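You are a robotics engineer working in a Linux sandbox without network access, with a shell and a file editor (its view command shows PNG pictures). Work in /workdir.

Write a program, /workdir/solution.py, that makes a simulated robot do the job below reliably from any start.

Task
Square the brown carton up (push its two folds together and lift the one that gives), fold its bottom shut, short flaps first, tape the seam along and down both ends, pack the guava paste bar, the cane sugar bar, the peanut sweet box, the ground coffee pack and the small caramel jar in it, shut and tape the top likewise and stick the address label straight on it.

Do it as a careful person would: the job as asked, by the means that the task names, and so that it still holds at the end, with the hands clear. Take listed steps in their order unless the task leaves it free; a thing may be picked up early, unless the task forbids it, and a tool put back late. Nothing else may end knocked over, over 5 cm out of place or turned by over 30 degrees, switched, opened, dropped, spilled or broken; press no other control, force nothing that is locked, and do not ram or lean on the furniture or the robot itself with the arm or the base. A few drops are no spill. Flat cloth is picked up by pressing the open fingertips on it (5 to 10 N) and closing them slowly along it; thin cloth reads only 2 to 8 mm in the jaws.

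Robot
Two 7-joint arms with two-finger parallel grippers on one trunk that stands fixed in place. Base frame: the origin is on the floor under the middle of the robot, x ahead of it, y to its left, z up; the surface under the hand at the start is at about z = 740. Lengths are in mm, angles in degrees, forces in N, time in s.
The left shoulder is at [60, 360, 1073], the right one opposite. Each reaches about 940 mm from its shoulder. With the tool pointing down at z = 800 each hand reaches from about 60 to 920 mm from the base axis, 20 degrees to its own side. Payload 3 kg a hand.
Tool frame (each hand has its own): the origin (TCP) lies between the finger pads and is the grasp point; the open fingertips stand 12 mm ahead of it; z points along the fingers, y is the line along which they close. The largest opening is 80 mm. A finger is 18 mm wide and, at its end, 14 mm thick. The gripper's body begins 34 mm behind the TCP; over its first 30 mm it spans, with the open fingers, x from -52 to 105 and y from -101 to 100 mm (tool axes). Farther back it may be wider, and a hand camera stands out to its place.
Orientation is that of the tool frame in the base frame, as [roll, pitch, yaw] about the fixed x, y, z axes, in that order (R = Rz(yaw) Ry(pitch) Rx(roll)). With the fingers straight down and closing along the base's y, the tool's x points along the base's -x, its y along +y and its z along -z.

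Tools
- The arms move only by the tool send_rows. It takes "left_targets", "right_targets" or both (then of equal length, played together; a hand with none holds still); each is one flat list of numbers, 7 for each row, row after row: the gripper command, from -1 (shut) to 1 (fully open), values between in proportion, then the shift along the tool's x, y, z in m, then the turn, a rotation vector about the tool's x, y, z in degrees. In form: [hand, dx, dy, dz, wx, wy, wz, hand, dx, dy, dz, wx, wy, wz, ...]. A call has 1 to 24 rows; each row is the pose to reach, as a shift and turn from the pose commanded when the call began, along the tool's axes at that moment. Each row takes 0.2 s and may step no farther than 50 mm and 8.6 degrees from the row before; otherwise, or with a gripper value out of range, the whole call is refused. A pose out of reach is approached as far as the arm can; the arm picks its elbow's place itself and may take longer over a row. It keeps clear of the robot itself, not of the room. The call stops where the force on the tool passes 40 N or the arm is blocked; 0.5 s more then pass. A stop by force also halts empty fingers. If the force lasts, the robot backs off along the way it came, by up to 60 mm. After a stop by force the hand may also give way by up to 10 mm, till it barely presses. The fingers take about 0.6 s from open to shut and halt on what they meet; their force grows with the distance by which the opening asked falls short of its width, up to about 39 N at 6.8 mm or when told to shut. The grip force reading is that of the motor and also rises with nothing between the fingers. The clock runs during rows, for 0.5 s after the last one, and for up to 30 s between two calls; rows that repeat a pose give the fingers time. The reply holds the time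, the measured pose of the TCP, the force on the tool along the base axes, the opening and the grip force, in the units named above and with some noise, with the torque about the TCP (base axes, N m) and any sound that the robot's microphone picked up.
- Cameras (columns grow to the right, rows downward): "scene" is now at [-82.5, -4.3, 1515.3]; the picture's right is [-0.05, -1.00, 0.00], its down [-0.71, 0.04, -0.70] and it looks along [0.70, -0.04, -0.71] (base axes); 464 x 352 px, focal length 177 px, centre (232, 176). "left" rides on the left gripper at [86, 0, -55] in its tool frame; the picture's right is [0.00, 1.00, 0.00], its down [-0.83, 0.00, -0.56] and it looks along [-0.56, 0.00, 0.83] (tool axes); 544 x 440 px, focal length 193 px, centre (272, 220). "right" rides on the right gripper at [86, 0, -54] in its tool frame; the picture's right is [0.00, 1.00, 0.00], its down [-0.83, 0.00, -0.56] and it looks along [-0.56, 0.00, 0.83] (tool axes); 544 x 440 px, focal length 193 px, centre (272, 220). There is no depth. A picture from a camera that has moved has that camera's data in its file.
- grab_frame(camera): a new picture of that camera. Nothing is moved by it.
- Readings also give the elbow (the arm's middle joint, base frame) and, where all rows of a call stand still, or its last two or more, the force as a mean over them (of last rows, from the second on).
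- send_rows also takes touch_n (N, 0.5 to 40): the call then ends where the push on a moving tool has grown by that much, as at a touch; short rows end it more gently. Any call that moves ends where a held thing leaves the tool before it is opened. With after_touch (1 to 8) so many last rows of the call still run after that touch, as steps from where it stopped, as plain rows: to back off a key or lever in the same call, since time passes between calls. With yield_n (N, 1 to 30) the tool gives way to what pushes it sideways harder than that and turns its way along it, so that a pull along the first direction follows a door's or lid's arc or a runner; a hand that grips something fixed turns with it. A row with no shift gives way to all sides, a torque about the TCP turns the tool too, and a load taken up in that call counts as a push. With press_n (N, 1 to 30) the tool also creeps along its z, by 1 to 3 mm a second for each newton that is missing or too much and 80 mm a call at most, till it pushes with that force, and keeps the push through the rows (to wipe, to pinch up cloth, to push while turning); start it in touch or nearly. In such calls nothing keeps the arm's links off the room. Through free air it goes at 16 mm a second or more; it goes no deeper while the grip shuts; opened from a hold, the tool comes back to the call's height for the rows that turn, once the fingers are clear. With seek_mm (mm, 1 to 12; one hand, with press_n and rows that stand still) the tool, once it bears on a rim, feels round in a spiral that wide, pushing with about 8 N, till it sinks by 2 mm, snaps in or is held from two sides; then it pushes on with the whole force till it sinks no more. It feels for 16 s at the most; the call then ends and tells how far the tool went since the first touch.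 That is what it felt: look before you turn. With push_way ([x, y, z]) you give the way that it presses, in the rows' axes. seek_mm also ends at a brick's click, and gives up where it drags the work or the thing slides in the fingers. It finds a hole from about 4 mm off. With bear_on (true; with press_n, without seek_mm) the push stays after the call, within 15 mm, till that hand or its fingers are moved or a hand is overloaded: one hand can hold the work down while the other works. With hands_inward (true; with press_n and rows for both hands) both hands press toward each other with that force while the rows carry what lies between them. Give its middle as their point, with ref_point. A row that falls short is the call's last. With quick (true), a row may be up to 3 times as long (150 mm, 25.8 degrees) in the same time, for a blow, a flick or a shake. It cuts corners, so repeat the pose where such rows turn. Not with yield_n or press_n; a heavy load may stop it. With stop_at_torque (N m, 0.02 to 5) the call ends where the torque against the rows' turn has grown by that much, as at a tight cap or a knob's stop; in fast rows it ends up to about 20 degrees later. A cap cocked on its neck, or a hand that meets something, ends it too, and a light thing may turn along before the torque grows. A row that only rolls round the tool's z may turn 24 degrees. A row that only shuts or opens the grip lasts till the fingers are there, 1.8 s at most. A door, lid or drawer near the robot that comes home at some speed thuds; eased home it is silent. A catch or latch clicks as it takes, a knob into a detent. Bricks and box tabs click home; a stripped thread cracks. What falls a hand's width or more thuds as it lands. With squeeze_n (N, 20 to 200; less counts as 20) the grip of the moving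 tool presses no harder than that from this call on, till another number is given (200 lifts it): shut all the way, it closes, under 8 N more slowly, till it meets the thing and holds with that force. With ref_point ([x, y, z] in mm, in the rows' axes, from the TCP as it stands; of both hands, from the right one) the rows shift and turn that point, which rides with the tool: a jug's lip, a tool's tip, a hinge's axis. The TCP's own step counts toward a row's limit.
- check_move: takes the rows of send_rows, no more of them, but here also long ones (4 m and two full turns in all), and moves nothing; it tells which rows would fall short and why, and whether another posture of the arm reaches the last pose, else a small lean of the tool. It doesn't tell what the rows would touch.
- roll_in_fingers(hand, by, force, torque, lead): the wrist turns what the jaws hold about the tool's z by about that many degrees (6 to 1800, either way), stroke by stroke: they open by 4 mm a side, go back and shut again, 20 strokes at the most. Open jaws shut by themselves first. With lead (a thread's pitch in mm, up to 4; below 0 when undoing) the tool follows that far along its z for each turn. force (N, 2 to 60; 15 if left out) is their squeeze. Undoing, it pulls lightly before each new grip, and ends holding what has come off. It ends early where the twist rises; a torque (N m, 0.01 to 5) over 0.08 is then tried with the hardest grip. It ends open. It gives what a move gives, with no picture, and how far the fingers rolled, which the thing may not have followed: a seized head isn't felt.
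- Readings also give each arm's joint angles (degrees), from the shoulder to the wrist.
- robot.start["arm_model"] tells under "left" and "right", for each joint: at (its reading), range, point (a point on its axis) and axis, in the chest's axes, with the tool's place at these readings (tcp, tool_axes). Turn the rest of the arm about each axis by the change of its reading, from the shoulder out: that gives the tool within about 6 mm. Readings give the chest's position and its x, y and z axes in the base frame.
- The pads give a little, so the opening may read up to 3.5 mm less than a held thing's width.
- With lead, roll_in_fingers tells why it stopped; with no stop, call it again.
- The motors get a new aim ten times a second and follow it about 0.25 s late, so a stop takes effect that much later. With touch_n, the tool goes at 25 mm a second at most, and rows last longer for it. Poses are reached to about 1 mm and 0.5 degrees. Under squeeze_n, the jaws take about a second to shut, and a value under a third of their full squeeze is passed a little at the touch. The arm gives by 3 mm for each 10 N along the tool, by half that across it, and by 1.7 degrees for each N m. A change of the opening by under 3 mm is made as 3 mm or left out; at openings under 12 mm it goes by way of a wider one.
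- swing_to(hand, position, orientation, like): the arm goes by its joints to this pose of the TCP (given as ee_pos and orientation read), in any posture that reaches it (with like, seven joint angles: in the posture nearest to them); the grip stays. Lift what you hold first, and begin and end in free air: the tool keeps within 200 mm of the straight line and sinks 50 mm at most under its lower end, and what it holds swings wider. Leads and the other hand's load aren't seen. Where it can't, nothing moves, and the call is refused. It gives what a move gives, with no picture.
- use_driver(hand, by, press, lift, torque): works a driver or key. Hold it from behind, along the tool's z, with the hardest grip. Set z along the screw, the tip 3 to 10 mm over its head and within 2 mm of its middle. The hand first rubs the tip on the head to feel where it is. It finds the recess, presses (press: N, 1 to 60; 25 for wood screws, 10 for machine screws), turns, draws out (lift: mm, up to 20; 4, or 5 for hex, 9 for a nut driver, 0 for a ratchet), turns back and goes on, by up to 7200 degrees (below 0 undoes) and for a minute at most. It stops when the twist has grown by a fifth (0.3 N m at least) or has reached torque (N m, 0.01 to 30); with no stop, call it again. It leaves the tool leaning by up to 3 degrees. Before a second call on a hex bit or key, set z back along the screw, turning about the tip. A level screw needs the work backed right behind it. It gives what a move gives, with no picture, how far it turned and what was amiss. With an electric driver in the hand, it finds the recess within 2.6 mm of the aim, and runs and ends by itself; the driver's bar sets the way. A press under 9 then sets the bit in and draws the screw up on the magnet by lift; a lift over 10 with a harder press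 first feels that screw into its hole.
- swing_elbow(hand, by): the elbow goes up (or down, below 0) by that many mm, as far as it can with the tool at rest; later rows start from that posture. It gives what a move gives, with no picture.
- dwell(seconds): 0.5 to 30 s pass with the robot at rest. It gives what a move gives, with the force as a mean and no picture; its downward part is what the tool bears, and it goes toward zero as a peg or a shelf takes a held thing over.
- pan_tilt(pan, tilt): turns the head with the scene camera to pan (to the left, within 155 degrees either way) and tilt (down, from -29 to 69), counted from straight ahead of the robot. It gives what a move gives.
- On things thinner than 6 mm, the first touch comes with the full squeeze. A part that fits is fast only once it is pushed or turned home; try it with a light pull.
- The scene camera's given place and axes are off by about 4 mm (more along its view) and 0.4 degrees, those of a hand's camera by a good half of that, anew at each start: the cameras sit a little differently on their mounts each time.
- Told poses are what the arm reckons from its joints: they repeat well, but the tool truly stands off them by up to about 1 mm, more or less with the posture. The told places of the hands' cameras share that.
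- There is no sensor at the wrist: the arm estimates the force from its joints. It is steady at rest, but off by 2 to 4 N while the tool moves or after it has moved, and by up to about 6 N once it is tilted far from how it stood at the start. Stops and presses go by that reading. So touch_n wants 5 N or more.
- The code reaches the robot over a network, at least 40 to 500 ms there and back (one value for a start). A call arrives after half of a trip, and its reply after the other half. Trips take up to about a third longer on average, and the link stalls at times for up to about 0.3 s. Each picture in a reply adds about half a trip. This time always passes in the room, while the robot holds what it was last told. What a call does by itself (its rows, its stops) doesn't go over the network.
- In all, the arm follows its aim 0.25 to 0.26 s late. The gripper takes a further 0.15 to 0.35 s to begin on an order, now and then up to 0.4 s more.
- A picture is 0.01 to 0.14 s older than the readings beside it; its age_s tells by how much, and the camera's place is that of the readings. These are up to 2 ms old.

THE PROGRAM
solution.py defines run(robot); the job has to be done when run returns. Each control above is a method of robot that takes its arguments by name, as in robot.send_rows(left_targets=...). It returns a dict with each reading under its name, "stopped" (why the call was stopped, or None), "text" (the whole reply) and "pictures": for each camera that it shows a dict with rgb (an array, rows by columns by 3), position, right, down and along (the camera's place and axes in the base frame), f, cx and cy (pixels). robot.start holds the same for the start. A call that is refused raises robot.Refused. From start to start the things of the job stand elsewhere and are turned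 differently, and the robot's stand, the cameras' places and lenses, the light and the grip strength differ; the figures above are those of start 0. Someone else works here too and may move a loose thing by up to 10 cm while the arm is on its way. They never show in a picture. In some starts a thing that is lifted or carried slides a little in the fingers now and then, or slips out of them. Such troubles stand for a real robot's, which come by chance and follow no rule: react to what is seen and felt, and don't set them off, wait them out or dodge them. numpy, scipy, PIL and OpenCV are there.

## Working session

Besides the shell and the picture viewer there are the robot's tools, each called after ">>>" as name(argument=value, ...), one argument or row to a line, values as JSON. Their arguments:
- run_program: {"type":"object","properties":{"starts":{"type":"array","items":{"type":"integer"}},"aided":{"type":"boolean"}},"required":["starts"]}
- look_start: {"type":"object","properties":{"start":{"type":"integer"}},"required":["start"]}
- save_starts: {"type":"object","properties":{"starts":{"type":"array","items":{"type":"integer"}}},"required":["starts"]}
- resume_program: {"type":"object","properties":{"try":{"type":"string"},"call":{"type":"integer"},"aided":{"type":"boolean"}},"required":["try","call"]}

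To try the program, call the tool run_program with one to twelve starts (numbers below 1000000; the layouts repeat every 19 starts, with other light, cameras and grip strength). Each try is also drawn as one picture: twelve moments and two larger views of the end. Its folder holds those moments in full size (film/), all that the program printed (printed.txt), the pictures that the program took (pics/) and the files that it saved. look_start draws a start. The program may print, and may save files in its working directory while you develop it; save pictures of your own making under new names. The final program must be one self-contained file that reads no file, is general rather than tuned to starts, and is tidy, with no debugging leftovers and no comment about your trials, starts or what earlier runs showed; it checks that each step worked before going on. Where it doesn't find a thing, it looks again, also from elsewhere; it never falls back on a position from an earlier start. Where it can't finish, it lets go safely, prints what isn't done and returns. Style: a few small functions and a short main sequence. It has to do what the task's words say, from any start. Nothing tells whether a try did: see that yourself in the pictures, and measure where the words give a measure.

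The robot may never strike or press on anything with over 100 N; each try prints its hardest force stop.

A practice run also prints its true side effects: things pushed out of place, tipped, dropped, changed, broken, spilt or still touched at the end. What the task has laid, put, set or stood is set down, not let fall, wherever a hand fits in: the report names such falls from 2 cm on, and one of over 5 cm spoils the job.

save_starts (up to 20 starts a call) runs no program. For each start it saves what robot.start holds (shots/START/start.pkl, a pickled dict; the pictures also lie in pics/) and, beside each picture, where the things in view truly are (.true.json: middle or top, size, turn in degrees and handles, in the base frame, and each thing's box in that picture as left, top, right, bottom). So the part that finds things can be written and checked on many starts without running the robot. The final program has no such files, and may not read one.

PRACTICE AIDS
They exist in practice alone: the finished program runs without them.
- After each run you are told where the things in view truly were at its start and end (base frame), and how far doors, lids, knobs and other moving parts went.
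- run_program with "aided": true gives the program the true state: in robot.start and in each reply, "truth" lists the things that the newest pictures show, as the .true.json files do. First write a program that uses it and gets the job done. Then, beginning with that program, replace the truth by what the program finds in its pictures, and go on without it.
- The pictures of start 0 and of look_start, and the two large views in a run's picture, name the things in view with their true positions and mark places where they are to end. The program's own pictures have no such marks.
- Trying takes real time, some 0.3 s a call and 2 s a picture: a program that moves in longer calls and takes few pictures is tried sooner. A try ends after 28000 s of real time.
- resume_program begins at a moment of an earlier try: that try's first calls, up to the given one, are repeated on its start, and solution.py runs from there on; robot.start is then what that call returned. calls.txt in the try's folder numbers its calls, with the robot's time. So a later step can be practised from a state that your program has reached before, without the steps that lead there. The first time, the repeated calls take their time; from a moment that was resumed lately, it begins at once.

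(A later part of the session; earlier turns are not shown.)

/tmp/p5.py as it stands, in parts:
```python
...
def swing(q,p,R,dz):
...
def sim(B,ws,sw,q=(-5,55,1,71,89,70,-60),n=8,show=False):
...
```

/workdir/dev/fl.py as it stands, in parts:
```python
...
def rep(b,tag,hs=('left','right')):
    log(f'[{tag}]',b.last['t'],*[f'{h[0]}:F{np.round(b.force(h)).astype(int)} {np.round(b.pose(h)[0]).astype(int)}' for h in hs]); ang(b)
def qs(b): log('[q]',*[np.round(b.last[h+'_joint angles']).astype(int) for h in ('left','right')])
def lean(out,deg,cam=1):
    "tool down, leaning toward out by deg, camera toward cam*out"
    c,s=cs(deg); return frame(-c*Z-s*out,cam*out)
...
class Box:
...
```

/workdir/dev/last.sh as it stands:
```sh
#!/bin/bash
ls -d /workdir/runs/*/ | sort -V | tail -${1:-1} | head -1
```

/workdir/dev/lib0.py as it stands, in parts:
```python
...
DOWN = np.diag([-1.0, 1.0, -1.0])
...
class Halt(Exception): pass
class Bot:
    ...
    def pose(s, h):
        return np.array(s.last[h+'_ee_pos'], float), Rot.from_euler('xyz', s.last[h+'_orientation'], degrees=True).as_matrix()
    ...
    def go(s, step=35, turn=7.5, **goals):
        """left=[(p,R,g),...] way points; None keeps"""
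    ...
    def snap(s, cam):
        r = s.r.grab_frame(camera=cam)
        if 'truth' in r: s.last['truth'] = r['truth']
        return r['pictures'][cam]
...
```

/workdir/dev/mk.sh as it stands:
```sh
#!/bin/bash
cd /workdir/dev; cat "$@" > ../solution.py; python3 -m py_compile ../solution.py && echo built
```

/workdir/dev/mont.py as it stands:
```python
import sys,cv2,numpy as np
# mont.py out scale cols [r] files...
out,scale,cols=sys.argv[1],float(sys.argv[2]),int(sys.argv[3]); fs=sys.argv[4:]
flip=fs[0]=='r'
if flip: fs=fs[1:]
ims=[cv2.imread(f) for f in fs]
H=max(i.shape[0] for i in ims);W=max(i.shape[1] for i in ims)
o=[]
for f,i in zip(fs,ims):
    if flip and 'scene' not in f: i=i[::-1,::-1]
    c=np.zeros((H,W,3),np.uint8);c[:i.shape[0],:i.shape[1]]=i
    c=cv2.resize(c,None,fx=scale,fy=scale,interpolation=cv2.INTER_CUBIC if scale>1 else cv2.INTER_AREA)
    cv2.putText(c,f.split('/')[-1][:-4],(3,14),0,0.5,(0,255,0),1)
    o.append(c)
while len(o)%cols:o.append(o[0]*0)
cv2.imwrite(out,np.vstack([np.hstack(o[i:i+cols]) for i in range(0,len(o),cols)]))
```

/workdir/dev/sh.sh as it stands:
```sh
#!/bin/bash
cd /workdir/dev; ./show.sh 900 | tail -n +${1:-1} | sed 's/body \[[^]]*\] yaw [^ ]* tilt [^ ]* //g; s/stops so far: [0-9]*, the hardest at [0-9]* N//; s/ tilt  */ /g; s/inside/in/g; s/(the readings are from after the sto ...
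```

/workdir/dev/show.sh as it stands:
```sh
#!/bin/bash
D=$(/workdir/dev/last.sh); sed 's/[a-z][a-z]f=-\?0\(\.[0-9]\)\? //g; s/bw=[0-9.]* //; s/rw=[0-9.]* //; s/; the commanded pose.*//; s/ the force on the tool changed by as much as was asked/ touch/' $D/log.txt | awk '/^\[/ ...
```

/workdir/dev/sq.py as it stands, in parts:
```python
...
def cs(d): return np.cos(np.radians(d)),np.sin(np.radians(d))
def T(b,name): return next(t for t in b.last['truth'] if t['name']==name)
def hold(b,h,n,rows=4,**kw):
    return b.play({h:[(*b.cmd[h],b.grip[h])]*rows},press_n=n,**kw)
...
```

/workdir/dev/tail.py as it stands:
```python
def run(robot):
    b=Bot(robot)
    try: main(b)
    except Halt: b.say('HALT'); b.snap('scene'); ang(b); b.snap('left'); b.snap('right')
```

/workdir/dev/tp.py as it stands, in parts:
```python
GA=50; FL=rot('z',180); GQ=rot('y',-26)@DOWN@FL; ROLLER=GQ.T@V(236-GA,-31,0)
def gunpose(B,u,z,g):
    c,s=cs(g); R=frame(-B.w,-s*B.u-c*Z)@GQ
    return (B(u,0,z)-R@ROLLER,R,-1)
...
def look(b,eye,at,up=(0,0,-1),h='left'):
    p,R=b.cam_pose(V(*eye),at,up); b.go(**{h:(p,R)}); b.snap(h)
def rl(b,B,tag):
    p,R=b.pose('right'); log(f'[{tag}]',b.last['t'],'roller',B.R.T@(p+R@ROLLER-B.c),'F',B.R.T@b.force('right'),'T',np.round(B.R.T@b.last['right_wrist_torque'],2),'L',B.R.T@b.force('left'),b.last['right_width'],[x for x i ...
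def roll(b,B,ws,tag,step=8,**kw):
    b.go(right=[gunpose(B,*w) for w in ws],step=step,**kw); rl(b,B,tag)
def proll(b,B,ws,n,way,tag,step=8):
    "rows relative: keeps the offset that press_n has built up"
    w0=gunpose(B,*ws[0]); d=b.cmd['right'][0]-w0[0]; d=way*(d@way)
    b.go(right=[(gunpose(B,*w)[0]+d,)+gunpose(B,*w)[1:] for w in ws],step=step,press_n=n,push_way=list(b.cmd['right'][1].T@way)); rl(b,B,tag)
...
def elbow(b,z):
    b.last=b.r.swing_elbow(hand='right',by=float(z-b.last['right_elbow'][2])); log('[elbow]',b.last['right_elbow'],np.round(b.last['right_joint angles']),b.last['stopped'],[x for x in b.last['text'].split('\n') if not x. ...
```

```bash
cd /workdir/dev
sed -i "s/V(236-GA,-31,0)/V(233-GA,-31,0)/" tp.py
cat >> tp.py <<'E'
def arc(u0,z0,sg,phis,gs,pens):
    return [(u0+sg*(13-d)*cs(f)[1],z0+(13-d)*cs(f)[0],g) for f,g,d in zip(phis,gs,pens)]
def tape(b,B,ez=1120):
    p,R,_=gunpose(B,175,-50,62)
    b.go(right=[((780,-290,1130),gunpose(B,0,0,0)[1]),((*p[:2],1050),R)]); qs(b)
    b.swing('right',(*p[:2],1050),R,[-40,62,55,70,35,45,-35]); qs(b)
    Rh=lean(-B.u,10)
    b.go(left=[(B(-70,120,170),Rh,1),(B(-70,0,120),),(B(-70,0,75),)]); b.go(left=(B(-70,0,19),),step=8); rep(b,'h1')
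    hold(b,'left',24,10,bear_on=True,push_way=list(Rh.T@-Z)); rep(b,'hold'); qs(b)
    roll(b,B,[(175,-50,62),(152,-50,62)],'near',20); qs(b)
    b.go(right=gunpose(B,120,-50,62),touch_n=5,step=3); rl(b,B,'touch')
    p,R=b.pose('right'); u0=(p+R@ROLLER-B.c)@B.u; u1=u0-271
    roll(b,B,[(u0-5.5,-50,62)]*2+[(u0-5.5,-25,67),(u0-5.5,0,70)],'up',6)
    roll(b,B,arc(u0-13,1,1,(70,50),(56,42),(5,4)),'corner',12)
    roll(b,B,arc(u0-13,1,1,(27,),(25,),(3.5,)),'corner',12); elbow(b,ez)
    roll(b,B,arc(u0-13,1,1,(0,),(10,),(2.5,))+[(105,11.5,8)],'corner',12); elbow(b,ez); rl(b,B,'el')
    proll(b,B,[(105,11.5,8),(30,11.5,3)],14,-Z,'top',10); qs(b)
    b.go(left=(B(-70,0,40),),step=6)
    Rs=lean(B.w,30)
    b.go(left=[(B(-70,20,80),),(B(-50,90,80),Rs,-.5),(B(20,75,50),)]); b.go(left=(B(20,66,15),),step=6)
    hold(b,'left',20,8,bear_on=True,push_way=list(Rs.T@-Z)); rl(b,B,'hold')
    proll(b,B,[(30,11.5,3),(-110,11.5,0)],14,-Z,'top',10); qs(b)
    p,R=b.pose('right'); z0=(p+R@ROLLER-B.c)[2]-13
    roll(b,B,arc(u1+13,z0,-1,(0,25),(0,-20),(2.5,3.5)),'corner',12); qs(b)
    roll(b,B,arc(u1+13,z0,-1,(50,),(-40,),(5,)),'corner',12); qs(b)
    roll(b,B,arc(u1+13,z0,-1,(70,90),(-55,-68),(6,7)),'corner',12); qs(b)
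    roll(b,B,[(u1+7,-25,-70)],'down',6); qs(b)
    roll(b,B,[(u1+7,-52,-70)],'down',6); qs(b)
    return u1
E
cat > e8.py <<'E'
def main(b):
    B=Box((623.7,-33.8,927),-44)
    u1=tape(b,B)
    for g in (-60,-52,-46,-40,-34): roll(b,B,[(u1+5,-52,g)],'cut%d'%g,6)
    roll(b,B,[(u1-30,-52,-45)],'off',6)
    roll(b,B,[(u1-50,30,-45)],'off',15)
    b.go(left=(B(20,90,100),)); roll(b,B,[(-120,110,-20),(120,110,0),(250,110,0)],'away',30); qs(b)
    look(b,B(-230,60,110),B(-100,0,-10)); b.snap('scene')
E
./mk.sh lib0.py sq.py fl.py tp.py e8.py tail.py
cat > /tmp/p6.py <<'E'
import sys; sys.path.insert(0,'/workdir/dev'); sys.path.insert(0,'/tmp')
from p5 import *
ws=[(135,-50,62),(135,0,70),(131,9,25),(105,14,8),(30,14,3),(-122,14,0),(-135,0,-68),(-135,-50,-70)]
for z in (927,841):
    for x,y,yaw in ((624,-34,-40),(624,-34,-45),(624,-34,-50),(624,30,-45),(640,-10,-45)):
        B=Box((x,y,z),yaw); d=(927-z)*.4
        print(z,x,y,yaw,*[tuple(int(v) for v in sim(B,ws,sw)) for sw in ({0:1120-d,2:1120-d,3:1120-d},{0:1120-d,2:1150-d,3:1150-d})])
sim(Box((624,-34,841),-45),ws,{0:1080,2:1100,3:1100},show=True)
E
python3 /tmp/p6.py
```

```text
built
927 624 -34 -40 (17, 10, 0) (22, 13, 0)
927 624 -34 -45 (17, 9, 0) (23, 10, 0)
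927 624 -34 -50 (16, 8, 0) (22, 9, 0)
927 624 30 -45 (17, 8, 0) (23, 8, 0)
927 640 -10 -45 (17, 8, 0) (23, 9, 0)
841 624 -34 -40 (3, 8, 0) (7, 9, 0)
841 624 -34 -45 (7, 8, 0) (9, 8, 0)
841 624 -34 -50 (10, 10, 0) (0, 55, 5)
841 624 30 -45 (8, 10, 0) (0, 39, 0)
841 640 -10 -45 (7, 7, 0) (9, 8, 0)
[135. -50.  62.] [-40.  82.  60.  75.  31.  40. -52.] 61.0 [ 350. -509. 1078.]
[135.   0.  70.] [-40.  81.  60.  73.  33.  44. -45.] 61.0 [ 350. -510. 1083.]
[131.   9.  25.] [-55.  82.  79. 103. -47.  14. -13.] 78.0 [ 308. -571. 1099.]
[105.  14.   8.] [-56.  83.  83. 109. -96.  17.  19.] 81.0 [ 304. -576. 1099.]
[30. 14.  3.] [ -55.   81.   85.  116. -120.   22.   43.] 79.0 [ 307. -570. 1116.]
[-122.   14.    0.] [ -48.   82.   90.  129. -138.   40.   65.] 82.0 [ 332. -535. 1119.]
[-135.    0.  -68.] [  -2.   57.   70.  131. -152.   90.   56.] 52.0 [ 341. -290. 1224.]
[-135.  -50.  -70.] [   5.   61.   63.  128. -156.   93.   58.] 52.0 [ 347. -264. 1195.]
```

>>> resume_program(
  try="055_start17",
  call=86,
  aided=true,
)

```text
start 17: the program ran to its end; ended at 286 s after 37 calls; force stops 0; side effects: yard tape gun is still touched; picture: runs/063_start17/film.png
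truly, at the start (base frame, mm): guava paste bar middle [888.0, 256.0, 756.0], turned 135.0 degrees; brown carton inside top [665.0, 75.0, 828.0], turned -90.0 degrees; cane sugar bar middle [648.0, 271.0, 754.0], turned -12.0 degrees; peanut sweet box middle [821.0, 438.0, 757.0], turned -116.0 degrees; ground coffee pack middle [712.0, 410.0, 759.0], turned -14.0 degrees; small caramel jar middle [658.0, 490.0, 770.0], turned -168.0 degrees; address label middle [695.0, -485.0, 815.0], turned -90.0 degrees; brown carton back wall middle [710.0, -95.0, 752.0], turned to 178.0 degrees (shut 90.0, open 0.0); brown carton back bottom flap middle [616.0, -95.0, 752.0], turned to 0.0 degrees (shut 90.0, open 0.0); brown carton back top flap middle [804.0, -95.0, 752.0], turned to 0.0 degrees (shut 90.0, open 0.0); brown carton left bottom flap middle [620.0, 110.0, 749.0], turned to 0.0 degrees (shut 90.0, open 0.0); red tape gun middle [724.0, -316.0, 769.0], turned 2.0 degrees; brown carton front bottom flap middle [616.0, 75.0, 742.0], turned to 0.0 degrees (shut 90.0, open 0.0); brown carton left wall middle [710.0, 110.0, 749.0], turned to 2.0 degrees (shut 90.0, open 0.0); brown carton front top flap middle [804.0, 75.0, 742.0], turned to 0.0 degrees (shut 90.0, open 0.0)
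truly, at the end (base frame, mm): guava paste bar middle [888.0, 256.0, 756.0], turned 135.0 degrees; peanut sweet box middle [821.0, 438.0, 757.0], turned -116.0 degrees; ground coffee pack middle [712.0, 410.0, 759.0], turned -14.0 degrees; small caramel jar middle [658.0, 490.0, 770.0], turned -168.0 degrees; address label middle [695.0, -485.0, 815.0], turned -90.0 degrees; red tape gun middle [836.0, -242.0, 1168.0], turned -131.0 degrees
truly, parts that move: brown carton back wall turns from 90 (shut) to 0 (open) degrees: 178 at the start, 92.2 to 178 on the way, 92.2 at the end; brown carton back bottom flap turns from 90 (shut) to 0 (open) degrees: 0 at the start, 0 to 90.3 on the way, 90.3 at the end; brown carton back top flap turns from 90 (shut) to 0 (open) degrees: 0 at the start, 0 to 0 on the way, 0 at the end; brown carton left bottom flap turns from 90 (shut) to 0 (open) degrees: 0 at the start, 0 to 90 on the way, 90 at the end; brown carton front bottom flap turns from 90 (shut) to 0 (open) degrees: 0 at the start, 0 to 90.3 on the way, 90.3 at the end; brown carton left wall turns from 90 (shut) to 0 (open) degrees: 2 at the start, 2 to 87.8 on the way, 87.8 at the end; brown carton front top flap turns from 90 (shut) to 0 (open) degrees: 0 at the start, 0 to 0 on the way, 0 at the end; brown carton right wall turns from 90 (shut) to 0 (open) degrees: 87.8 at the start, 87.8 to 87.8 on the way, 87.8 at the end
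```

```bash
cd /workdir/dev; ./sh.sh | sed 's/| [bl]bf.* in /| /'; D=$(./last.sh); tail -n 3 $D/calls.txt; python3 mont.py /tmp/m.png 1.3 2 $(ls $D/pics/*.png | tail -n 2)
```

```text
[q] [ 2 -23 2 139 0 65 4] [ -6 49 0 66 85 72 -49]
[q] [ 2 -23 2 139 1 65 4] [-38 64 57 69 37 50 -38]
[h1] 209.7 l:F[ 0 2 11] [574 14 950] r:F[ 0 -1 -4] [ 876 -278 1050] | [626.0, -36.0, 921.0] yaw 136.0 
[hold] 212.5 l:F[-3 5 23] [574 14 942] r:F[ 0 -1 -4] [ 876 -278 1050] | [626.0, -36.0, 921.0] yaw 136.0 
[q] [ 21 18 13 119 -4 34 -8] [-37 64 57 69 37 50 -38]
[near] 214.8 roller [150.6 0.6 -49.2] F [-1.5 -0.2 -4.9] T [ 0.3 -0.5 0.1] L [-5.1 0.9 23.7] 21.9 [] | [626.0, -36.0, 921.0] yaw 136.0 
[q] [ 21 18 13 119 -4 34 -8] [-38 71 56 74 38 44 -48]
!! ["stopped in row 7 (right hand): touch
[touch] 216.9 roller [138.1 1. -49.3] F [-1. -0.3 -4.4] T [ 0.2 -0.5 0.2] L [-5.1 0.9 23.5] 21.9 ['heard: rip'] | [626.0, -36.0, 921.0] yaw 136.0 
[up] 219.1 roller [137.4 -1.1 -3. ] F [ 7.1 0.3 -3.1] T [-0.2 -0.8 0. ] L [-5.9 1.1 22.9] 22.1 ['heard: rip'] | [626.0, -36.0, 921.0] yaw 136.0 
[corner] 221.9 roller [133.5 -0.5 5.7] F [ 2.1 0. -4.8] T [ 0.2 -0.5 0. ] L [-4.2 1.3 22.2] 21.9 ['heard: rip'] | [626.0, -36.0, 921.0] yaw 136.0 
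[corner] 223.7 roller [131.6 -0.3 9. ] F [ 4.4 -0.8 -1.3] T [ 0.2 -0.6 0. ] L [-5.5 0.9 23.3] 21.9 [] | [626.0, -36.0, 921.0] yaw 136.0 
[elbow] [304.8, -571.1, 1121.0] [-56. 80. 87. 101. -51. 23. -6.] None []
[corner] 228.6 roller [111.3 0.1 11.9] F [6.4 0.5 3.2] T [ 0.2 -1.1 -0.1] L [-5. 1.4 23.2] 24.3 [] | [626.0, -36.0, 921.0] yaw 136.0 
[elbow] [299.9, -575.9, 1121.0] [-57. 82. 92. 109. -88. 25. 14.] None []
[el] 230.1 roller [111.1 -0.4 11.1] F [ 5.7 2.4 -0.5] T [ 0.1 -1. 0.1] L [-5. 1.3 23.4] 24.6 [] | [626.0, -36.0, 921.0] yaw 136.0 
[top] 233.0 roller [ 45.1 2.2 -28.7] F [11. 2. 1.7] T [ 0.7 -1.7 0.1] L [-5.7 0. 23.8] 36.5 ['heard: rip, snap'] | [626.0, -36.0, 921.0] yaw 136.0 
[q] [ 21 18 13 119 -4 34 -8] [ -56 76 88 116 -114 22 39]
[hold] 243.7 roller [ 32.3 0.8 -30.3] F [-0.2 -0.9 -3.7] T [ 0.2 -0.1 0.1] L [-0.3 0.3 1.1] 21.9 [] | in [282.0, 235.0, 31.0] yaw 80.0 
!! ['the left forearm leant on something, up to 7 N'] {'right': array([ 565.8, 23.1, 1003.2])}
[top] 247.6 roller [-111.5 1. -106.9] F [-0.4 -0.3 -4.5] T [ 0.5 -0.2 0.1] L [0.7 1.3 0.5] 21.9 [] | in [282.0, 236.0, 31.0] yaw 80.0 
[q] [ 6 53 26 71 8 70 -113] [ -48 84 86 128 -143 37 65]
[corner] 249.8 roller [-123.9 0.1 -110.8] F [ 1.3 -0.2 -5.3] T [ 0.4 -0. 0.1] L [0.7 1.3 0.2] 21.9 [] | in [282.0, 236.0, 31.0] yaw 80.0 
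[q] [ 6 53 26 71 8 70 -113] [ -39 75 87 134 -150 55 66]
[corner] 251.7 roller [-126. -0.4 -115.3] F [-0.4 0.7 -4.5] T [ 0.2 0.1 -0. ] L [1. 1.4 0.4] 21.9 [] | in [282.0, 236.0, 31.0] yaw 80.0 
[q] [ 6 53 26 71 8 70 -113] [ -26 67 83 136 -154 72 63]
[corner] 254.3 roller [-125.6 -0.5 -120.4] F [ 1.5 -0.5 -5.5] T [ 0.3 -0. 0.3] L [0.7 1.5 0.6] 21.9 [] | in [282.0, 236.0, 31.0] yaw 80.0 
[q] [ 6 53 26 71 8 70 -113] [ 2 53 63 131 -152 88 62]
[down] 258.0 roller [-125.3 0.7 -24.3] F [-0.1 0.6 -4.6] T [ 0.1 -0.1 0.2] L [0.8 1.3 0.7] 21.9 [] | in [282.0, 236.0, 31.0] yaw 80.0 
[q] [ 6 53 26 71 8 70 -113] [ -3 40 72 132 -142 81 59]
[down] 259.8 roller [-126. 0. -52.7] F [-0.1 -0.3 -5.2] T [ 0.1 -0.2 0.3] L [0.9 1.3 0.7] 21.9 [] | in [282.0, 236.0, 31.0] yaw 80.0 
[q] [ 6 53 26 71 8 70 -113] [ 0 43 68 132 -144 83 60]
[cut-60] 261.7 roller [-127.9 0.1 -52.3] F [ 0.1 -0. -5.4] T [0.4 0.1 0.3] L [0.8 1.6 0.6] 21.9 [] | in [282.0, 236.0, 31.0] yaw 80.0 
[cut-52] 263.5 roller [-127.9 -0.5 -52.9] F [ 0.3 -0.5 -3.8] T [ 0.2 -0.1 -0.1] L [0.7 1.4 0.6] 21.9 [] | in [282.0, 236.0, 31.0] yaw 80.0 
[cut-46] 265.1 roller [-127.8 0.3 -52. ] F [-1.2 -0. -5.2] T [ 0.2 0. -0.1] L [0.9 1.4 0.6] 21.9 [] | in [282.0, 236.0, 31.0] yaw 80.0 
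[cut-40] 266.6 roller [-128.5 -0.9 -51.9] F [-0.6 0.2 -5.6] T [ 0.2 0.1 -0.1] L [0.9 1.6 0.7] 21.9 [] | in [282.0, 236.0, 31.0] yaw 80.0 
[cut-34] 268.1 roller [-128.4 -0.6 -52. ] F [-0. -0.1 -5.4] T [0.4 0.1 0. ] L [1.1 1.3 0.6] 21.9 [] | in [282.0, 236.0, 31.0] yaw 80.0 
[off] 271.3 roller [-163.2 -1.2 -51.9] F [-0.6 -0.8 -4.1] T [ 0.3 0.1 -0.1] L [1.3 1.5 0.8] 21.9 [] | in [283.0, 236.0, 31.0] yaw 80.0 
!! ['the left upper arm leant on something, up to 7 N'] {'right': array([ 415.5, 167.1, 1106.3])}
[off] 273.3 roller [-180.5 1.1 28.9] F [ 3. -3. -10.4] T [ 0.3 -0.2 0.3] L [0.7 1. 0.4] 21.9 [] | in [283.0, 236.0, 31.0] yaw 80.0 
!! ['the left upper arm leant on something, up to 6 N'] {'left': array([ 701.1, 17.7, 1012.9])}
[away] 280.7 roller [251.3 1.2 111.6] F [ 0.6 -0.5 -3.7] T [ 0. -0.1 0.1] L [-1.2 1.2 0.3] 21.9 [] | in [283.0, 236.0, 31.0] yaw 80.0 
[q] [ 5 48 27 61 8 84 -110] [-50 83 104 88 -74 40 -10]
121 285.5 s send_rows
122 285.8 s grab_frame
123 286.2 s grab_frame
```

```bash
cd /workdir/dev
python3 - <<'E'
s=open('tp.py').read()
s=s.replace("""    roll(b,B,arc(u0-13,1,1,(70,50),(56,42),(5,4)),'corner',12)
    roll(b,B,arc(u0-13,1,1,(27,),(25,),(3.5,)),'corner',12); elbow(b,ez)
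    roll(b,B,arc(u0-13,1,1,(0,),(10,),(2.5,))+[(105,11.5,8)],'corner',12); elbow(b,ez); rl(b,B,'el')
    proll(b,B,[(105,11.5,8),(30,11.5,3)],14,-Z,'top',10); qs(b)
""","""    roll(b,B,arc(u0-13,1,1,(65,40),(58,46),(5,5)),'corner',12)
    roll(b,B,arc(u0-13,1,1,(15,),(36,),(4.5,))+[(112,10,26)],'corner',12); elbow(b,ez)
    roll(b,B,[(95,11.5,10)],'corner',12); elbow(b,ez); rl(b,B,'el')
    if b.last['right_width']>23.3: raise Halt()
    proll(b,B,[(95,11.5,10),(30,11.5,3)],14,-Z,'top',10); qs(b)
    if b.last['right_width']>23.3: raise Halt()
""")
open('tp.py','w').write(s)
E
cat > e8.py <<'E'
def main(b):
    B=Box((623.7,-33.8,927),-44)
    u1=tape(b,B)
    for g in (-60,-52,-46,-40,-34): roll(b,B,[(u1+5,-52,g)],'cut%d'%g,6)
    roll(b,B,[(u1-20,-52,-55)],'off',6)
    b.go(left=[(B(20,90,100),),((600,350,1150),DOWN)]); roll(b,B,[(u1-30,40,-45),(-120,80,-10),(120,80,10),(250,80,10)],'away',30); qs(b)
    look(b,B(-230,60,110),B(-100,0,-10)); b.snap('scene')
E
./mk.sh lib0.py sq.py fl.py tp.py e8.py tail.py
```

```text
built
```

>>> resume_program(
  try="055_start17",
  call=86,
  aided=true,
)

```text
start 17: the program ran to its end; ended at 231 s after 17 calls; force stops 0; side effects: sweets carton back bottom is still touched; sweets carton front bottom is still touched; yard tape gun is still touched; picture: runs/064_start17/film.png
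truly, at the start (base frame, mm): guava paste bar middle [888.0, 256.0, 756.0], turned 135.0 degrees; brown carton inside top [665.0, 75.0, 828.0], turned -90.0 degrees; cane sugar bar middle [648.0, 271.0, 754.0], turned -12.0 degrees; peanut sweet box middle [821.0, 438.0, 757.0], turned -116.0 degrees; ground coffee pack middle [712.0, 410.0, 759.0], turned -14.0 degrees; small caramel jar middle [658.0, 490.0, 770.0], turned -168.0 degrees; address label middle [695.0, -485.0, 815.0], turned -90.0 degrees; brown carton back wall middle [710.0, -95.0, 752.0], turned to 178.0 degrees (shut 90.0, open 0.0); brown carton back bottom flap middle [616.0, -95.0, 752.0], turned to 0.0 degrees (shut 90.0, open 0.0); brown carton back top flap middle [804.0, -95.0, 752.0], turned to 0.0 degrees (shut 90.0, open 0.0); brown carton left bottom flap middle [620.0, 110.0, 749.0], turned to 0.0 degrees (shut 90.0, open 0.0); red tape gun middle [724.0, -316.0, 769.0], turned 2.0 degrees; brown carton front bottom flap middle [616.0, 75.0, 742.0], turned to 0.0 degrees (shut 90.0, open 0.0); brown carton left wall middle [710.0, 110.0, 749.0], turned to 2.0 degrees (shut 90.0, open 0.0); brown carton front top flap middle [804.0, 75.0, 742.0], turned to 0.0 degrees (shut 90.0, open 0.0)
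truly, at the end (base frame, mm): brown carton middle [686.0, 27.0, 876.0], turned 136.0 degrees; guava paste bar middle [888.0, 256.0, 756.0], turned 135.0 degrees; brown carton inside top [626.0, -36.0, 921.0], turned 136.0 degrees; cane sugar bar middle [648.0, 271.0, 754.0], turned -12.0 degrees; peanut sweet box middle [821.0, 438.0, 757.0], turned -116.0 degrees; ground coffee pack middle [712.0, 410.0, 759.0], turned -14.0 degrees; small caramel jar middle [658.0, 490.0, 770.0], turned -168.0 degrees; address label middle [695.0, -485.0, 815.0], turned -90.0 degrees; brown carton right bottom flap middle [566.0, 20.0, 923.0], turned to 90.0 degrees (shut 90.0, open 0.0); red tape gun middle [751.0, -159.0, 1073.0], turned -63.0 degrees; brown carton back bottom flap middle [591.0, -63.0, 927.0], turned to 90.3 degrees (shut 90.0, open 0.0); brown carton right wall middle [536.0, 51.0, 876.0], turned to 87.8 degrees (shut 90.0, open 0.0); brown carton front bottom flap middle [656.0, -4.0, 927.0], turned to 90.3 degrees (shut 90.0, open 0.0); brown carton back wall middle [561.0, -94.0, 876.0], turned to 92.2 degrees (shut 90.0, open 0.0); brown carton left bottom flap middle [681.0, -87.0, 923.0], turned to 90.0 degrees (shut 90.0, open 0.0); brown carton right top flap middle [536.0, 51.0, 786.0], turned to -0.0 degrees (shut 90.0, open 0.0)
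truly, parts that move: brown carton back wall turns from 90 (shut) to 0 (open) degrees: 178 at the start, 92.2 to 178 on the way, 92.2 at the end; brown carton back bottom flap turns from 90 (shut) to 0 (open) degrees: 0 at the start, 0 to 90.3 on the way, 90.3 at the end; brown carton back top flap turns from 90 (shut) to 0 (open) degrees: 0 at the start, 0 to 0 on the way, 0 at the end; brown carton left bottom flap turns from 90 (shut) to 0 (open) degrees: 0 at the start, 0 to 90 on the way, 90 at the end; brown carton front bottom flap turns from 90 (shut) to 0 (open) degrees: 0 at the start, 0 to 90.3 on the way, 90.3 at the end; brown carton left wall turns from 90 (shut) to 0 (open) degrees: 2 at the start, 2 to 87.8 on the way, 87.8 at the end; brown carton front top flap turns from 90 (shut) to 0 (open) degrees: 0 at the start, 0 to 0 on the way, 0 at the end; brown carton right wall turns from 90 (shut) to 0 (open) degrees: 87.8 at the start, 87.7 to 87.8 on the way, 87.8 at the end
```

```bash
cd /workdir/dev; ./sh.sh 6 | grep -v '^\[q' | sed 's/| [bl]bf.* in /| /'; D=$(./last.sh); tail -n 3 $D/calls.txt; python3 mont.py /tmp/m.png 1.3 2 $(ls $D/pics/*.png | tail -n 2)
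```

```text
[near] 214.8 roller [151.6 0.7 -49.5] F [-1.2 -0.8 -4.4] T [ 0.3 -0.5 0.1] L [-5.4 1.2 24.7] 21.9 [] | [626.0, -36.0, 921.0] yaw 136.0 
!! ["stopped in row 7 (right hand): touch
[touch] 217.0 roller [138. 0.3 -49.3] F [-0.6 -0.3 -4.3] T [ 0.1 -0.5 0.1] L [-5.3 1. 24.8] 21.9 ['heard: rip'] | [626.0, -36.0, 921.0] yaw 136.0 
[up] 219.2 roller [137. -1. -4.8] F [ 7. 0.2 -3.3] T [-0.2 -0.8 0.1] L [-6.2 1.2 25.2] 22.1 ['heard: rip'] | [626.0, -36.0, 921.0] yaw 136.0 
[corner] 221.5 roller [132.3 -1.7 6.7] F [ 3.9 -0.6 -3.3] T [ 0.4 -0.5 -0.1] L [-5. 1.9 24.1] 22.1 ['heard: rip'] | [626.0, -36.0, 921.0] yaw 136.0 
[corner] 223.7 roller [121.7 -0.4 12.1] F [12.6 -0.9 9.4] T [ 0.3 -0.9 0. ] L [-5. 1.9 23.9] 23.2 [] | [626.0, -36.0, 921.0] yaw 136.0 
[elbow] [301.9, -573.2, 1127.1] [-56. 79. 87. 103. -50. 20. -6.] None []
[corner] 228.2 roller [102.3 0.5 12.2] F [6.8 0. 2.9] T [ 0.4 -1.2 -0.1] L [-5.6 1.2 24.6] 25.7 [] | [626.0, -36.0, 921.0] yaw 136.0 
[elbow] [299.8, -577.1, 1114.9] [-57. 83. 92. 109. -87. 25. 14.] None []
[el] 229.7 roller [101.7 -0.9 10.5] F [ 5.7 1.3 -1.8] T [ 0.2 -1.1 0.2] L [-5.9 1.2 25. ] 25.9 [] | [626.0, -36.0, 921.0] yaw 136.0 
[HALT] t=229.7 stop=None
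 l [574.3, 14.4, 942.3] [179.9, 10.2, 135.9] F [-3.4, 5.0, 25.0] T [0.1, 0.13, 0.17] w 78.8 0.0 q [21, 18, 13, 119, -4, 34, -8] err [-0. -0.1 9.2]
 r [737.7, -145.9, 1113.7] [160.7, 62.9, -151.2] F [5.0, -3.0, -1.8] T [-0.6, -0.92, 0.23] w 25.9 23.7 q [-57, 83, 92, 109, -87, 25, 14] err [ 0.8 -2.8 0.4] | [626.0, -36.0, 921.0] yaw 136.0 
101 230.0 s grab_frame
102 230.4 s grab_frame
103 230.7 s grab_frame
```

```bash
cd /workdir/dev; python3 - <<'E'
s=open('tp.py').read()
s=s.replace("""arc(u0-13,1,1,(65,40),(58,46),(5,5))""","""arc(u0-12,2,1,(65,40),(58,46),(4.5,3))""")
s=s.replace("""arc(u0-13,1,1,(15,),(36,),(4.5,))+[(112,10,26)]""","""arc(u0-12,2,1,(15,),(36,),(2.5,))+[(120,12.5,30),(112,10,26)]""")
open('tp.py','w').write(s)
E
./mk.sh lib0.py sq.py fl.py tp.py e8.py tail.py
```

```text
built
```

>>> resume_program(
  try="055_start17",
  call=86,
  aided=true,
)

```text
start 17: the program ran to its end; ended at 234 s after 18 calls; force stops 0; side effects: sweets carton back bottom is still touched; sweets carton front bottom is still touched; yard tape gun is still touched; picture: runs/065_start17/film.png
truly, at the start (base frame, mm): guava paste bar middle [888.0, 256.0, 756.0], turned 135.0 degrees; brown carton inside top [665.0, 75.0, 828.0], turned -90.0 degrees; cane sugar bar middle [648.0, 271.0, 754.0], turned -12.0 degrees; peanut sweet box middle [821.0, 438.0, 757.0], turned -116.0 degrees; ground coffee pack middle [712.0, 410.0, 759.0], turned -14.0 degrees; small caramel jar middle [658.0, 490.0, 770.0], turned -168.0 degrees; address label middle [695.0, -485.0, 815.0], turned -90.0 degrees; brown carton back wall middle [710.0, -95.0, 752.0], turned to 178.0 degrees (shut 90.0, open 0.0); brown carton back bottom flap middle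 [616.0, -95.0, 752.0], turned to 0.0 degrees (shut 90.0, open 0.0); brown carton back top flap middle [804.0, -95.0, 752.0], turned to 0.0 degrees (shut 90.0, open 0.0); brown carton left bottom flap middle [620.0, 110.0, 749.0], turned to 0.0 degrees (shut 90.0, open 0.0); red tape gun middle [724.0, -316.0, 769.0], turned 2.0 degrees; brown carton front bottom flap middle [616.0, 75.0, 742.0], turned to 0.0 degrees (shut 90.0, open 0.0); brown carton left wall middle [710.0, 110.0, 749.0], turned to 2.0 degrees (shut 90.0, open 0.0); brown carton front top flap middle [804.0, 75.0, 742.0], turned to 0.0 degrees (shut 90.0, open 0.0)
truly, at the end (base frame, mm): brown carton middle [687.0, 27.0, 876.0], turned 136.0 degrees; guava paste bar middle [888.0, 256.0, 756.0], turned 135.0 degrees; brown carton inside top [626.0, -36.0, 921.0], turned 136.0 degrees; cane sugar bar middle [648.0, 271.0, 754.0], turned -12.0 degrees; peanut sweet box middle [821.0, 438.0, 757.0], turned -116.0 degrees; ground coffee pack middle [712.0, 410.0, 759.0], turned -14.0 degrees; small caramel jar middle [658.0, 490.0, 770.0], turned -168.0 degrees; address label middle [695.0, -485.0, 815.0], turned -90.0 degrees; brown carton right bottom flap middle [566.0, 20.0, 923.0], turned to 90.0 degrees (shut 90.0, open 0.0); red tape gun middle [679.0, -91.0, 1070.0], turned 139.0 degrees; brown carton back bottom flap middle [591.0, -63.0, 927.0], turned to 90.3 degrees (shut 90.0, open 0.0); brown carton right wall middle [536.0, 51.0, 876.0], turned to 87.7 degrees (shut 90.0, open 0.0); brown carton front bottom flap middle [657.0, -4.0, 927.0], turned to 90.3 degrees (shut 90.0, open 0.0); brown carton back wall middle [561.0, -94.0, 876.0], turned to 92.3 degrees (shut 90.0, open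 0.0); brown carton right top flap middle [536.0, 51.0, 786.0], turned to -0.0 degrees (shut 90.0, open 0.0); brown carton back top flap middle [562.0, -93.0, 783.0], turned to 0.9 degrees (shut 90.0, open 0.0)
truly, parts that move: brown carton back wall turns from 90 (shut) to 0 (open) degrees: 178 at the start, 92.2 to 178 on the way, 92.3 at the end; brown carton back bottom flap turns from 90 (shut) to 0 (open) degrees: 0 at the start, 0 to 90.3 on the way, 90.3 at the end; brown carton back top flap turns from 90 (shut) to 0 (open) degrees: 0 at the start, 0 to 0.9 on the way, 0.9 at the end; brown carton left bottom flap turns from 90 (shut) to 0 (open) degrees: 0 at the start, 0 to 90 on the way, 90 at the end; brown carton front bottom flap turns from 90 (shut) to 0 (open) degrees: 0 at the start, 0 to 90.3 on the way, 90.3 at the end; brown carton left wall turns from 90 (shut) to 0 (open) degrees: 2 at the start, 2 to 87.8 on the way, 87.8 at the end; brown carton front top flap turns from 90 (shut) to 0 (open) degrees: 0 at the start, 0 to 0 on the way, 0 at the end; brown carton right wall turns from 90 (shut) to 0 (open) degrees: 87.8 at the start, 87.7 to 87.8 on the way, 87.7 at the end
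```

```bash
cd /workdir/dev; ./sh.sh 6 | grep -v '^\[q' | sed 's/| [bl]bf.* in /| /'; D=$(./last.sh); tail -n 3 $D/calls.txt; python3 mont.py /tmp/m.png 1.3 2 $(ls $D/pics/*.png | tail -n 2)
```

```text
[near] 215.0 roller [150.7 0.2 -49. ] F [-2.3 -2.9 -3.6] T [ 0.2 -0.4 -0.2] L [-6.5 0.1 25.4] 21.9 [] | [626.0, -36.0, 921.0] yaw 136.0 
!! ["stopped in row 7 (right hand): touch
[touch] 217.2 roller [138.3 0.4 -49.2] F [-0.2 -0.3 -4.2] T [ 0.1 -0.5 0.2] L [-6.2 0.5 25. ] 21.9 ['heard: rip'] | [626.0, -36.0, 921.0] yaw 136.0 
[up] 219.3 roller [137. -1.1 -3.7] F [ 7.8 -0.1 -4.2] T [ 0.1 -0.6 -0.1] L [-7.1 0.4 24.7] 22.1 ['heard: rip'] | [626.0, -36.0, 921.0] yaw 136.0 
[corner] 221.7 roller [131.3 -0.3 9.2] F [ 0.4 0.8 -4.4] T [ 0.1 -0.4 0.1] L [-4.7 0.9 22.2] 21.9 ['heard: rip'] | [626.0, -36.0, 921.0] yaw 136.0 
[corner] 224.3 roller [109.6 -0.8 13.2] F [ 0.9 0.8 -0.4] T [0.2 0.3 0.1] L [-5.7 0.5 24.5] 21.9 [] | [626.0, -36.0, 921.0] yaw 136.0 
[elbow] [302.9, -571.0, 1126.0] [-56. 80. 87. 103. -49. 21. -5.] None []
[corner] 228.9 roller [94.1 0.3 12.3] F [ 0.8 -1.3 6.7] T [0.3 0.4 0.1] L [-5.4 0.7 24.3] 22.4 ['heard: rip'] | [626.0, -36.0, 921.0] yaw 136.0 
[elbow] [300.1, -575.0, 1128.2] [-57. 80. 90. 109. -84. 23. 15.] None []
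[el] 230.4 roller [94.1 -0.1 11.8] F [1.2 1.2 4.3] T [0.2 0.2 0.2] L [-5.8 0.5 24.7] 22.4 [] | [626.0, -36.0, 921.0] yaw 136.0 
[top] 233.1 roller [28.7 1.5 5.1] F [3.1 0.4 9.8] T [0.5 0.7 0.1] L [-4.9 0.4 24.2] 24.6 ['heard: rip, rip'] | [626.0, -36.0, 921.0] yaw 136.0 
[HALT] t=233.1 stop=None
 l [573.8, 14.4, 942.2] [180.0, 10.3, 135.9] F [-3.3, 3.7, 24.2] T [0.17, 0.06, 0.17] w 78.8 0.1 q [21, 18, 13, 119, -4, 34, -8] err [ 0.2 -0.2 9.2]
 r [673.8, -83.2, 1113.0] [172.2, 64.5, -141.0] F [2.5, -1.9, 9.8] T [0.88, 0.17, 0.1] w 24.6 23.7 q [-56, 71, 89, 116, -104, 19, 38] err [-0.3 0.2 3.4]
 ['heard: rip, rip'] | [626.0, -36.0, 921.0] yaw 136.0 
102 233.4 s grab_frame
103 233.8 s grab_frame
104 234.2 s grab_frame
```

```bash
cd /workdir/dev
python3 - <<'E'
s=open('tp.py').read()
i=s.index("    roll(b,B,[(u0-5.5,-50,62)]*2"); 
s=s[:i]+"""    roll(b,B,[(u0-5.5,-50,62)]*2+[(u0-5.5,-25,67),(u0-5.5,1,70)],'up',6)
    roll(b,B,[(u0+2,2,70),(u0,11,50),(u0-8,18,25)],'hop',12); elbow(b,ez)
    roll(b,B,[(u0-15,18,10)],'hop',12); elbow(b,ez)
    roll(b,B,[(u0-19,18,-4),(u0-19,15,-4)],'hop',12)
    proll(b,B,[(u0-19,15,-4)]*5,10,-Z,'land',10)
    proll(b,B,[(u0-19,15,-4),(25,15,-4)],10,-Z,'top',10); qs(b)
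    if b.last['right_width']>23.3: raise Halt()
    b.go(left=(B(-70,0,40),),step=6)
    Rs=lean(B.w,30)
    b.go(left=[(B(-70,20,80),),(B(-50,90,80),Rs,-.5),(B(20,75,50),)]); b.go(left=(B(20,66,15),),step=6)
    hold(b,'left',20,8,bear_on=True,push_way=list(Rs.T@-Z)); rl(b,B,'hold')
    proll(b,B,[(25,15,-4),(u1+17,15,-4)],10,-Z,'top',10); qs(b)
    roll(b,B,[(u1+15,18,-4),(u1+2,14,-35),(u1-5,-3,-68)],'hop',12); qs(b)
    b.go(right=gunpose(B,u1+15,-3,-68),touch_n=5,step=2.5); rl(b,B,'touch')
    p,R=b.pose('right'); u1=(p+R@ROLLER-B.c)@B.u
    roll(b,B,[(u1+7,-3,-68)]*2+[(u1+7,-52,-70)],'down',6); qs(b)
    return u1
"""
open('tp.py','w').write(s)
E
./mk.sh lib0.py sq.py fl.py tp.py e8.py tail.py
cat > /tmp/p6.py <<'E'
import sys; sys.path.insert(0,'/workdir/dev'); sys.path.insert(0,'/tmp')
from p5 import *
ws=[(135,-50,62),(135,0,70),(129,18,25),(121,18,10),(117,14,-4),(-118,14,-4),(-135,0,-68),(-135,-50,-70)]
for z in (927,841):
    for x,y,yaw in ((624,-34,-40),(624,-34,-45),(624,-34,-50),(624,30,-45),(640,-10,-45)):
        B=Box((x,y,z),yaw); d=(927-z)*.4
        print(z,x,y,yaw,*[tuple(int(v) for v in sim(B,ws,sw)) for sw in ({0:1120-d,2:1120-d,3:1120-d},{0:1120-d,2:1140-d,3:1140-d})])
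E
python3 /tmp/p6.py
```

```text
built
927 624 -34 -40 (17, 10, 0) (21, 12, 0)
927 624 -34 -45 (17, 9, 0) (21, 10, 0)
927 624 -34 -50 (17, 8, 0) (21, 9, 0)
927 624 30 -45 (16, 7, 0) (21, 8, 0)
927 640 -10 -45 (17, 8, 0) (21, 8, 0)
841 624 -34 -40 (4, 10, 0) (7, 14, 0)
841 624 -34 -45 (7, 8, 0) (9, 8, 0)
841 624 -34 -50 (10, 7, 0) (12, 7, 0)
841 624 30 -45 (9, 7, 0) (11, 7, 0)
841 640 -10 -45 (7, 7, 0) (9, 7, 0)
```

>>> resume_program(
  try="055_start17",
  call=86,
  aided=true,
)

```text
start 17: the program ran to its end; ended at 290 s after 36 calls; force stops 0; side effects: yard tape gun is still touched; picture: runs/066_start17/film.png
truly, at the start (base frame, mm): guava paste bar middle [888.0, 256.0, 756.0], turned 135.0 degrees; brown carton inside top [665.0, 75.0, 828.0], turned -90.0 degrees; cane sugar bar middle [648.0, 271.0, 754.0], turned -12.0 degrees; peanut sweet box middle [821.0, 438.0, 757.0], turned -116.0 degrees; ground coffee pack middle [712.0, 410.0, 759.0], turned -14.0 degrees; small caramel jar middle [658.0, 490.0, 770.0], turned -168.0 degrees; address label middle [695.0, -485.0, 815.0], turned -90.0 degrees; brown carton back wall middle [710.0, -95.0, 752.0], turned to 178.0 degrees (shut 90.0, open 0.0); brown carton back bottom flap middle [616.0, -95.0, 752.0], turned to 0.0 degrees (shut 90.0, open 0.0); brown carton back top flap middle [804.0, -95.0, 752.0], turned to 0.0 degrees (shut 90.0, open 0.0); brown carton left bottom flap middle [620.0, 110.0, 749.0], turned to 0.0 degrees (shut 90.0, open 0.0); red tape gun middle [724.0, -316.0, 769.0], turned 2.0 degrees; brown carton front bottom flap middle [616.0, 75.0, 742.0], turned to 0.0 degrees (shut 90.0, open 0.0); brown carton left wall middle [710.0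, 110.0, 749.0], turned to 2.0 degrees (shut 90.0, open 0.0); brown carton front top flap middle [804.0, 75.0, 742.0], turned to 0.0 degrees (shut 90.0, open 0.0)
truly, at the end (base frame, mm): brown carton middle [688.0, 27.0, 876.0], turned 136.0 degrees; guava paste bar middle [888.0, 256.0, 756.0], turned 135.0 degrees; brown carton inside top [628.0, -36.0, 921.0], turned 136.0 degrees; peanut sweet box middle [821.0, 438.0, 757.0], turned -116.0 degrees; address label middle [695.0, -485.0, 815.0], turned -90.0 degrees; red tape gun middle [854.0, -257.0, 1135.0], turned 141.0 degrees; brown carton right wall middle [538.0, 51.0, 876.0], turned to 87.7 degrees (shut 90.0, open 0.0); brown carton right bottom flap middle [568.0, 20.0, 923.0], turned to 90.0 degrees (shut 90.0, open 0.0); brown carton right top flap middle [538.0, 51.0, 787.0], turned to -0.0 degrees (shut 90.0, open 0.0); brown carton front bottom flap middle [658.0, -4.0, 927.0], turned to 90.3 degrees (shut 90.0, open 0.0); brown carton back bottom flap middle [593.0, -63.0, 927.0], turned to 90.1 degrees (shut 90.0, open 0.0); brown carton back wall middle [563.0, -94.0, 876.0], turned to 92.3 degrees (shut 90.0, open 0.0); brown carton back top flap middle [563.0, -94.0, 783.0], turned to 0.2 degrees (shut 90.0, open 0.0)
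truly, parts that move: brown carton back wall turns from 90 (shut) to 0 (open) degrees: 178 at the start, 92.2 to 178 on the way, 92.3 at the end; brown carton back bottom flap turns from 90 (shut) to 0 (open) degrees: 0 at the start, 0 to 90.3 on the way, 90.1 at the end; brown carton back top flap turns from 90 (shut) to 0 (open) degrees: 0 at the start, 0 to 0.2 on the way, 0.2 at the end; brown carton left bottom flap turns from 90 (shut) to 0 (open) degrees: 0 at the start, 0 to 90 on the way, 90 at the end; brown carton front bottom flap turns from 90 (shut) to 0 (open) degrees: 0 at the start, 0 to 90.3 on the way, 90.3 at the end; brown carton left wall turns from 90 (shut) to 0 (open) degrees: 2 at the start, 2 to 87.8 on the way, 87.7 at the end; brown carton front top flap turns from 90 (shut) to 0 (open) degrees: 0 at the start, 0 to 2 on the way, 2 at the end; brown carton right wall turns from 90 (shut) to 0 (open) degrees: 87.8 at the start, 87.7 to 87.8 on the way, 87.7 at the end
```

```bash
cd /workdir/dev; ./sh.sh 6 | grep -v '^\[q' | sed 's/| [bl]bf.* in /| /'; D=$(./last.sh); tail -n 3 $D/calls.txt; python3 mont.py /tmp/m.png 1.3 2 $(ls $D/pics/*.png | tail -n 2)
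```

```text
[near] 214.8 roller [151.2 1.1 -48.8] F [-0.9 -0.4 -4.2] T [ 0.3 -0.5 0.2] L [-5.4 1.2 23.4] 21.9 [] | [626.0, -36.0, 921.0] yaw 136.0 
!! ["stopped in row 7 (right hand): touch
[touch] 217.0 roller [137.9 0.3 -50.3] F [ 0.2 -1.2 -4. ] T [ 0.2 -0.5 0.2] L [-5.5 1.4 23.5] 21.9 ['heard: rip'] | [626.0, -36.0, 921.0] yaw 136.0 
[up] 219.2 roller [136.7 -0.9 -1.7] F [ 6.7 -0. -3.4] T [-0. -0.6 -0.1] L [-6.1 1.6 22.8] 22.4 ['heard: rip'] | [626.0, -36.0, 921.0] yaw 136.0 
[hop] 223.1 roller [129.6 -1.4 18.1] F [-1.5 -0.2 -3.3] T [ 0.1 -0.5 0. ] L [-5.5 1.4 23.2] 21.9 [] | [626.0, -36.0, 921.0] yaw 136.0 
[elbow] [306.0, -570.0, 1116.0] [-55. 82. 89. 100. -52. 25. -6.] None []
[hop] 227.6 roller [123.7 0.6 17.8] F [-0.4 0. -4.4] T [ 0.3 -0.1 0.1] L [-6.1 1.1 24.2] 21.9 [] | [626.0, -36.0, 921.0] yaw 136.0 
[elbow] [302.1, -574.0, 1118.1] [-56. 82. 92. 106. -80. 25. 9.] None []
[hop] 230.9 roller [118.9 1.5 15. ] F [ 1.4 -1. -5.5] T [0.2 0.1 0.5] L [-4.9 1.3 23.4] 21.9 [] | [626.0, -36.0, 921.0] yaw 136.0 
[land] 232.7 roller [118.8 1.7 14.5] F [ 2.4 -0.9 6.3] T [0.3 0. 0.3] L [-3.6 1.4 22.9] 21.9 ['heard: rip'] | [626.0, -36.0, 921.0] yaw 136.0 
[top] 235.6 roller [26. 1.5 14.8] F [1.6 0.5 6.8] T [ 0.1 -0.1 0.4] L [-3.5 1.8 22.9] 21.9 ['heard: rip, rip'] | [626.0, -36.0, 921.0] yaw 136.0 
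[hold] 246.2 roller [25.5 2. 14.7] F [2. 1.4 5.9] T [ 0.1 -0. 0.2] L [-7.9 -0.9 20.3] 21.9 ['heard: rip'] | [627.0, -36.0, 921.0] yaw 136.0 
[top] 250.2 roller [-114.8 0.8 14.8] F [ 0.7 -0. 6.6] T [ 0.1 -0.1 -0.2] L [-8.1 -0.3 20.3] 21.9 ['heard: rip, rip'] | [627.0, -35.0, 921.0] yaw 136.0 
[hop] 255.4 roller [-136.7 1.8 -5.4] F [ 2. -1.2 -5.4] T [0.2 0.2 0.4] L [-2.9 -0.9 19.3] 22.4 [] | [628.0, -36.0, 921.0] yaw 136.0 
!! ["stopped in row 4 (right hand): touch
[touch] 257.0 roller [-132.3 1. -6.8] F [-1. 0.2 -3. ] T [ 0. 0.2 -0.1] L [-3.4 -0.4 19.3] 22.4 ['heard: rip'] | [628.0, -36.0, 921.0] yaw 136.0 
[down] 260.4 roller [-127.7 0.1 -51.5] F [-4.5 -0.9 -4.5] T [0.3 0.4 0.2] L [-3.5 -0.5 20.8] 23.2 ['heard: rip'] | [628.0, -36.0, 921.0] yaw 136.0 
[cut-60] 262.3 roller [-125.4 0.5 -48.9] F [ 0.5 0.9 -5.6] T [ 0.1 0.1 -0. ] L [-4.3 -0.4 21.5] 23.2 [] | [628.0, -36.0, 921.0] yaw 136.0 
[cut-52] 264.2 roller [-125.7 0.5 -49.4] F [ 0.3 -0.3 -6.5] T [ 0.2 -0.1 0.1] L [-3.5 -0.3 20.7] 23.2 [] | [628.0, -36.0, 921.0] yaw 136.0 
[cut-46] 265.9 roller [-125.4 -0.5 -49.8] F [ 0.2 0.6 -4.7] T [0.2 0.1 0. ] L [-4. -0.2 21.1] 23.2 [] | [628.0, -36.0, 921.0] yaw 136.0 
[cut-40] 267.5 roller [-126.5 -0.1 -50.2] F [ 0.6 0.4 -4.4] T [ 0.2 -0. 0.1] L [-4.3 0. 21.2] 23.0 ['heard: snap'] | [628.0, -36.0, 921.0] yaw 136.0 
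[cut-34] 269.0 roller [-130.8 -0.1 -49.5] F [-6.5 -0.5 -3.2] T [ 0.3 0.5 -0.2] L [-3.1 0.1 20.8] 23.0 [] | [628.0, -36.0, 921.0] yaw 136.0 
[off] 272.8 roller [-151.2 -0.2 -50.3] F [-0.3 -0.1 -3.9] T [ 0.1 0.2 -0.1] L [-2.3 -0.5 20.3] 22.4 [] | [628.0, -36.0, 921.0] yaw 136.0 
[away] 284.9 roller [249. 0.5 79.7] F [-0.4 1. -4.5] T [ 0.1 -0.1 0.1] L [-0.8 1.5 2.3] 21.9 [] | [628.0, -36.0, 921.0] yaw 136.0 
120 289.4 s send_rows
121 289.7 s grab_frame
122 290.1 s grab_frame
```

```bash
cd /workdir/dev; D=$(./last.sh); python3 mont.py /tmp/m.png 1.5 2 $(ls $D/pics/*.png | tail -n 2)
```

```text
(no output)
```

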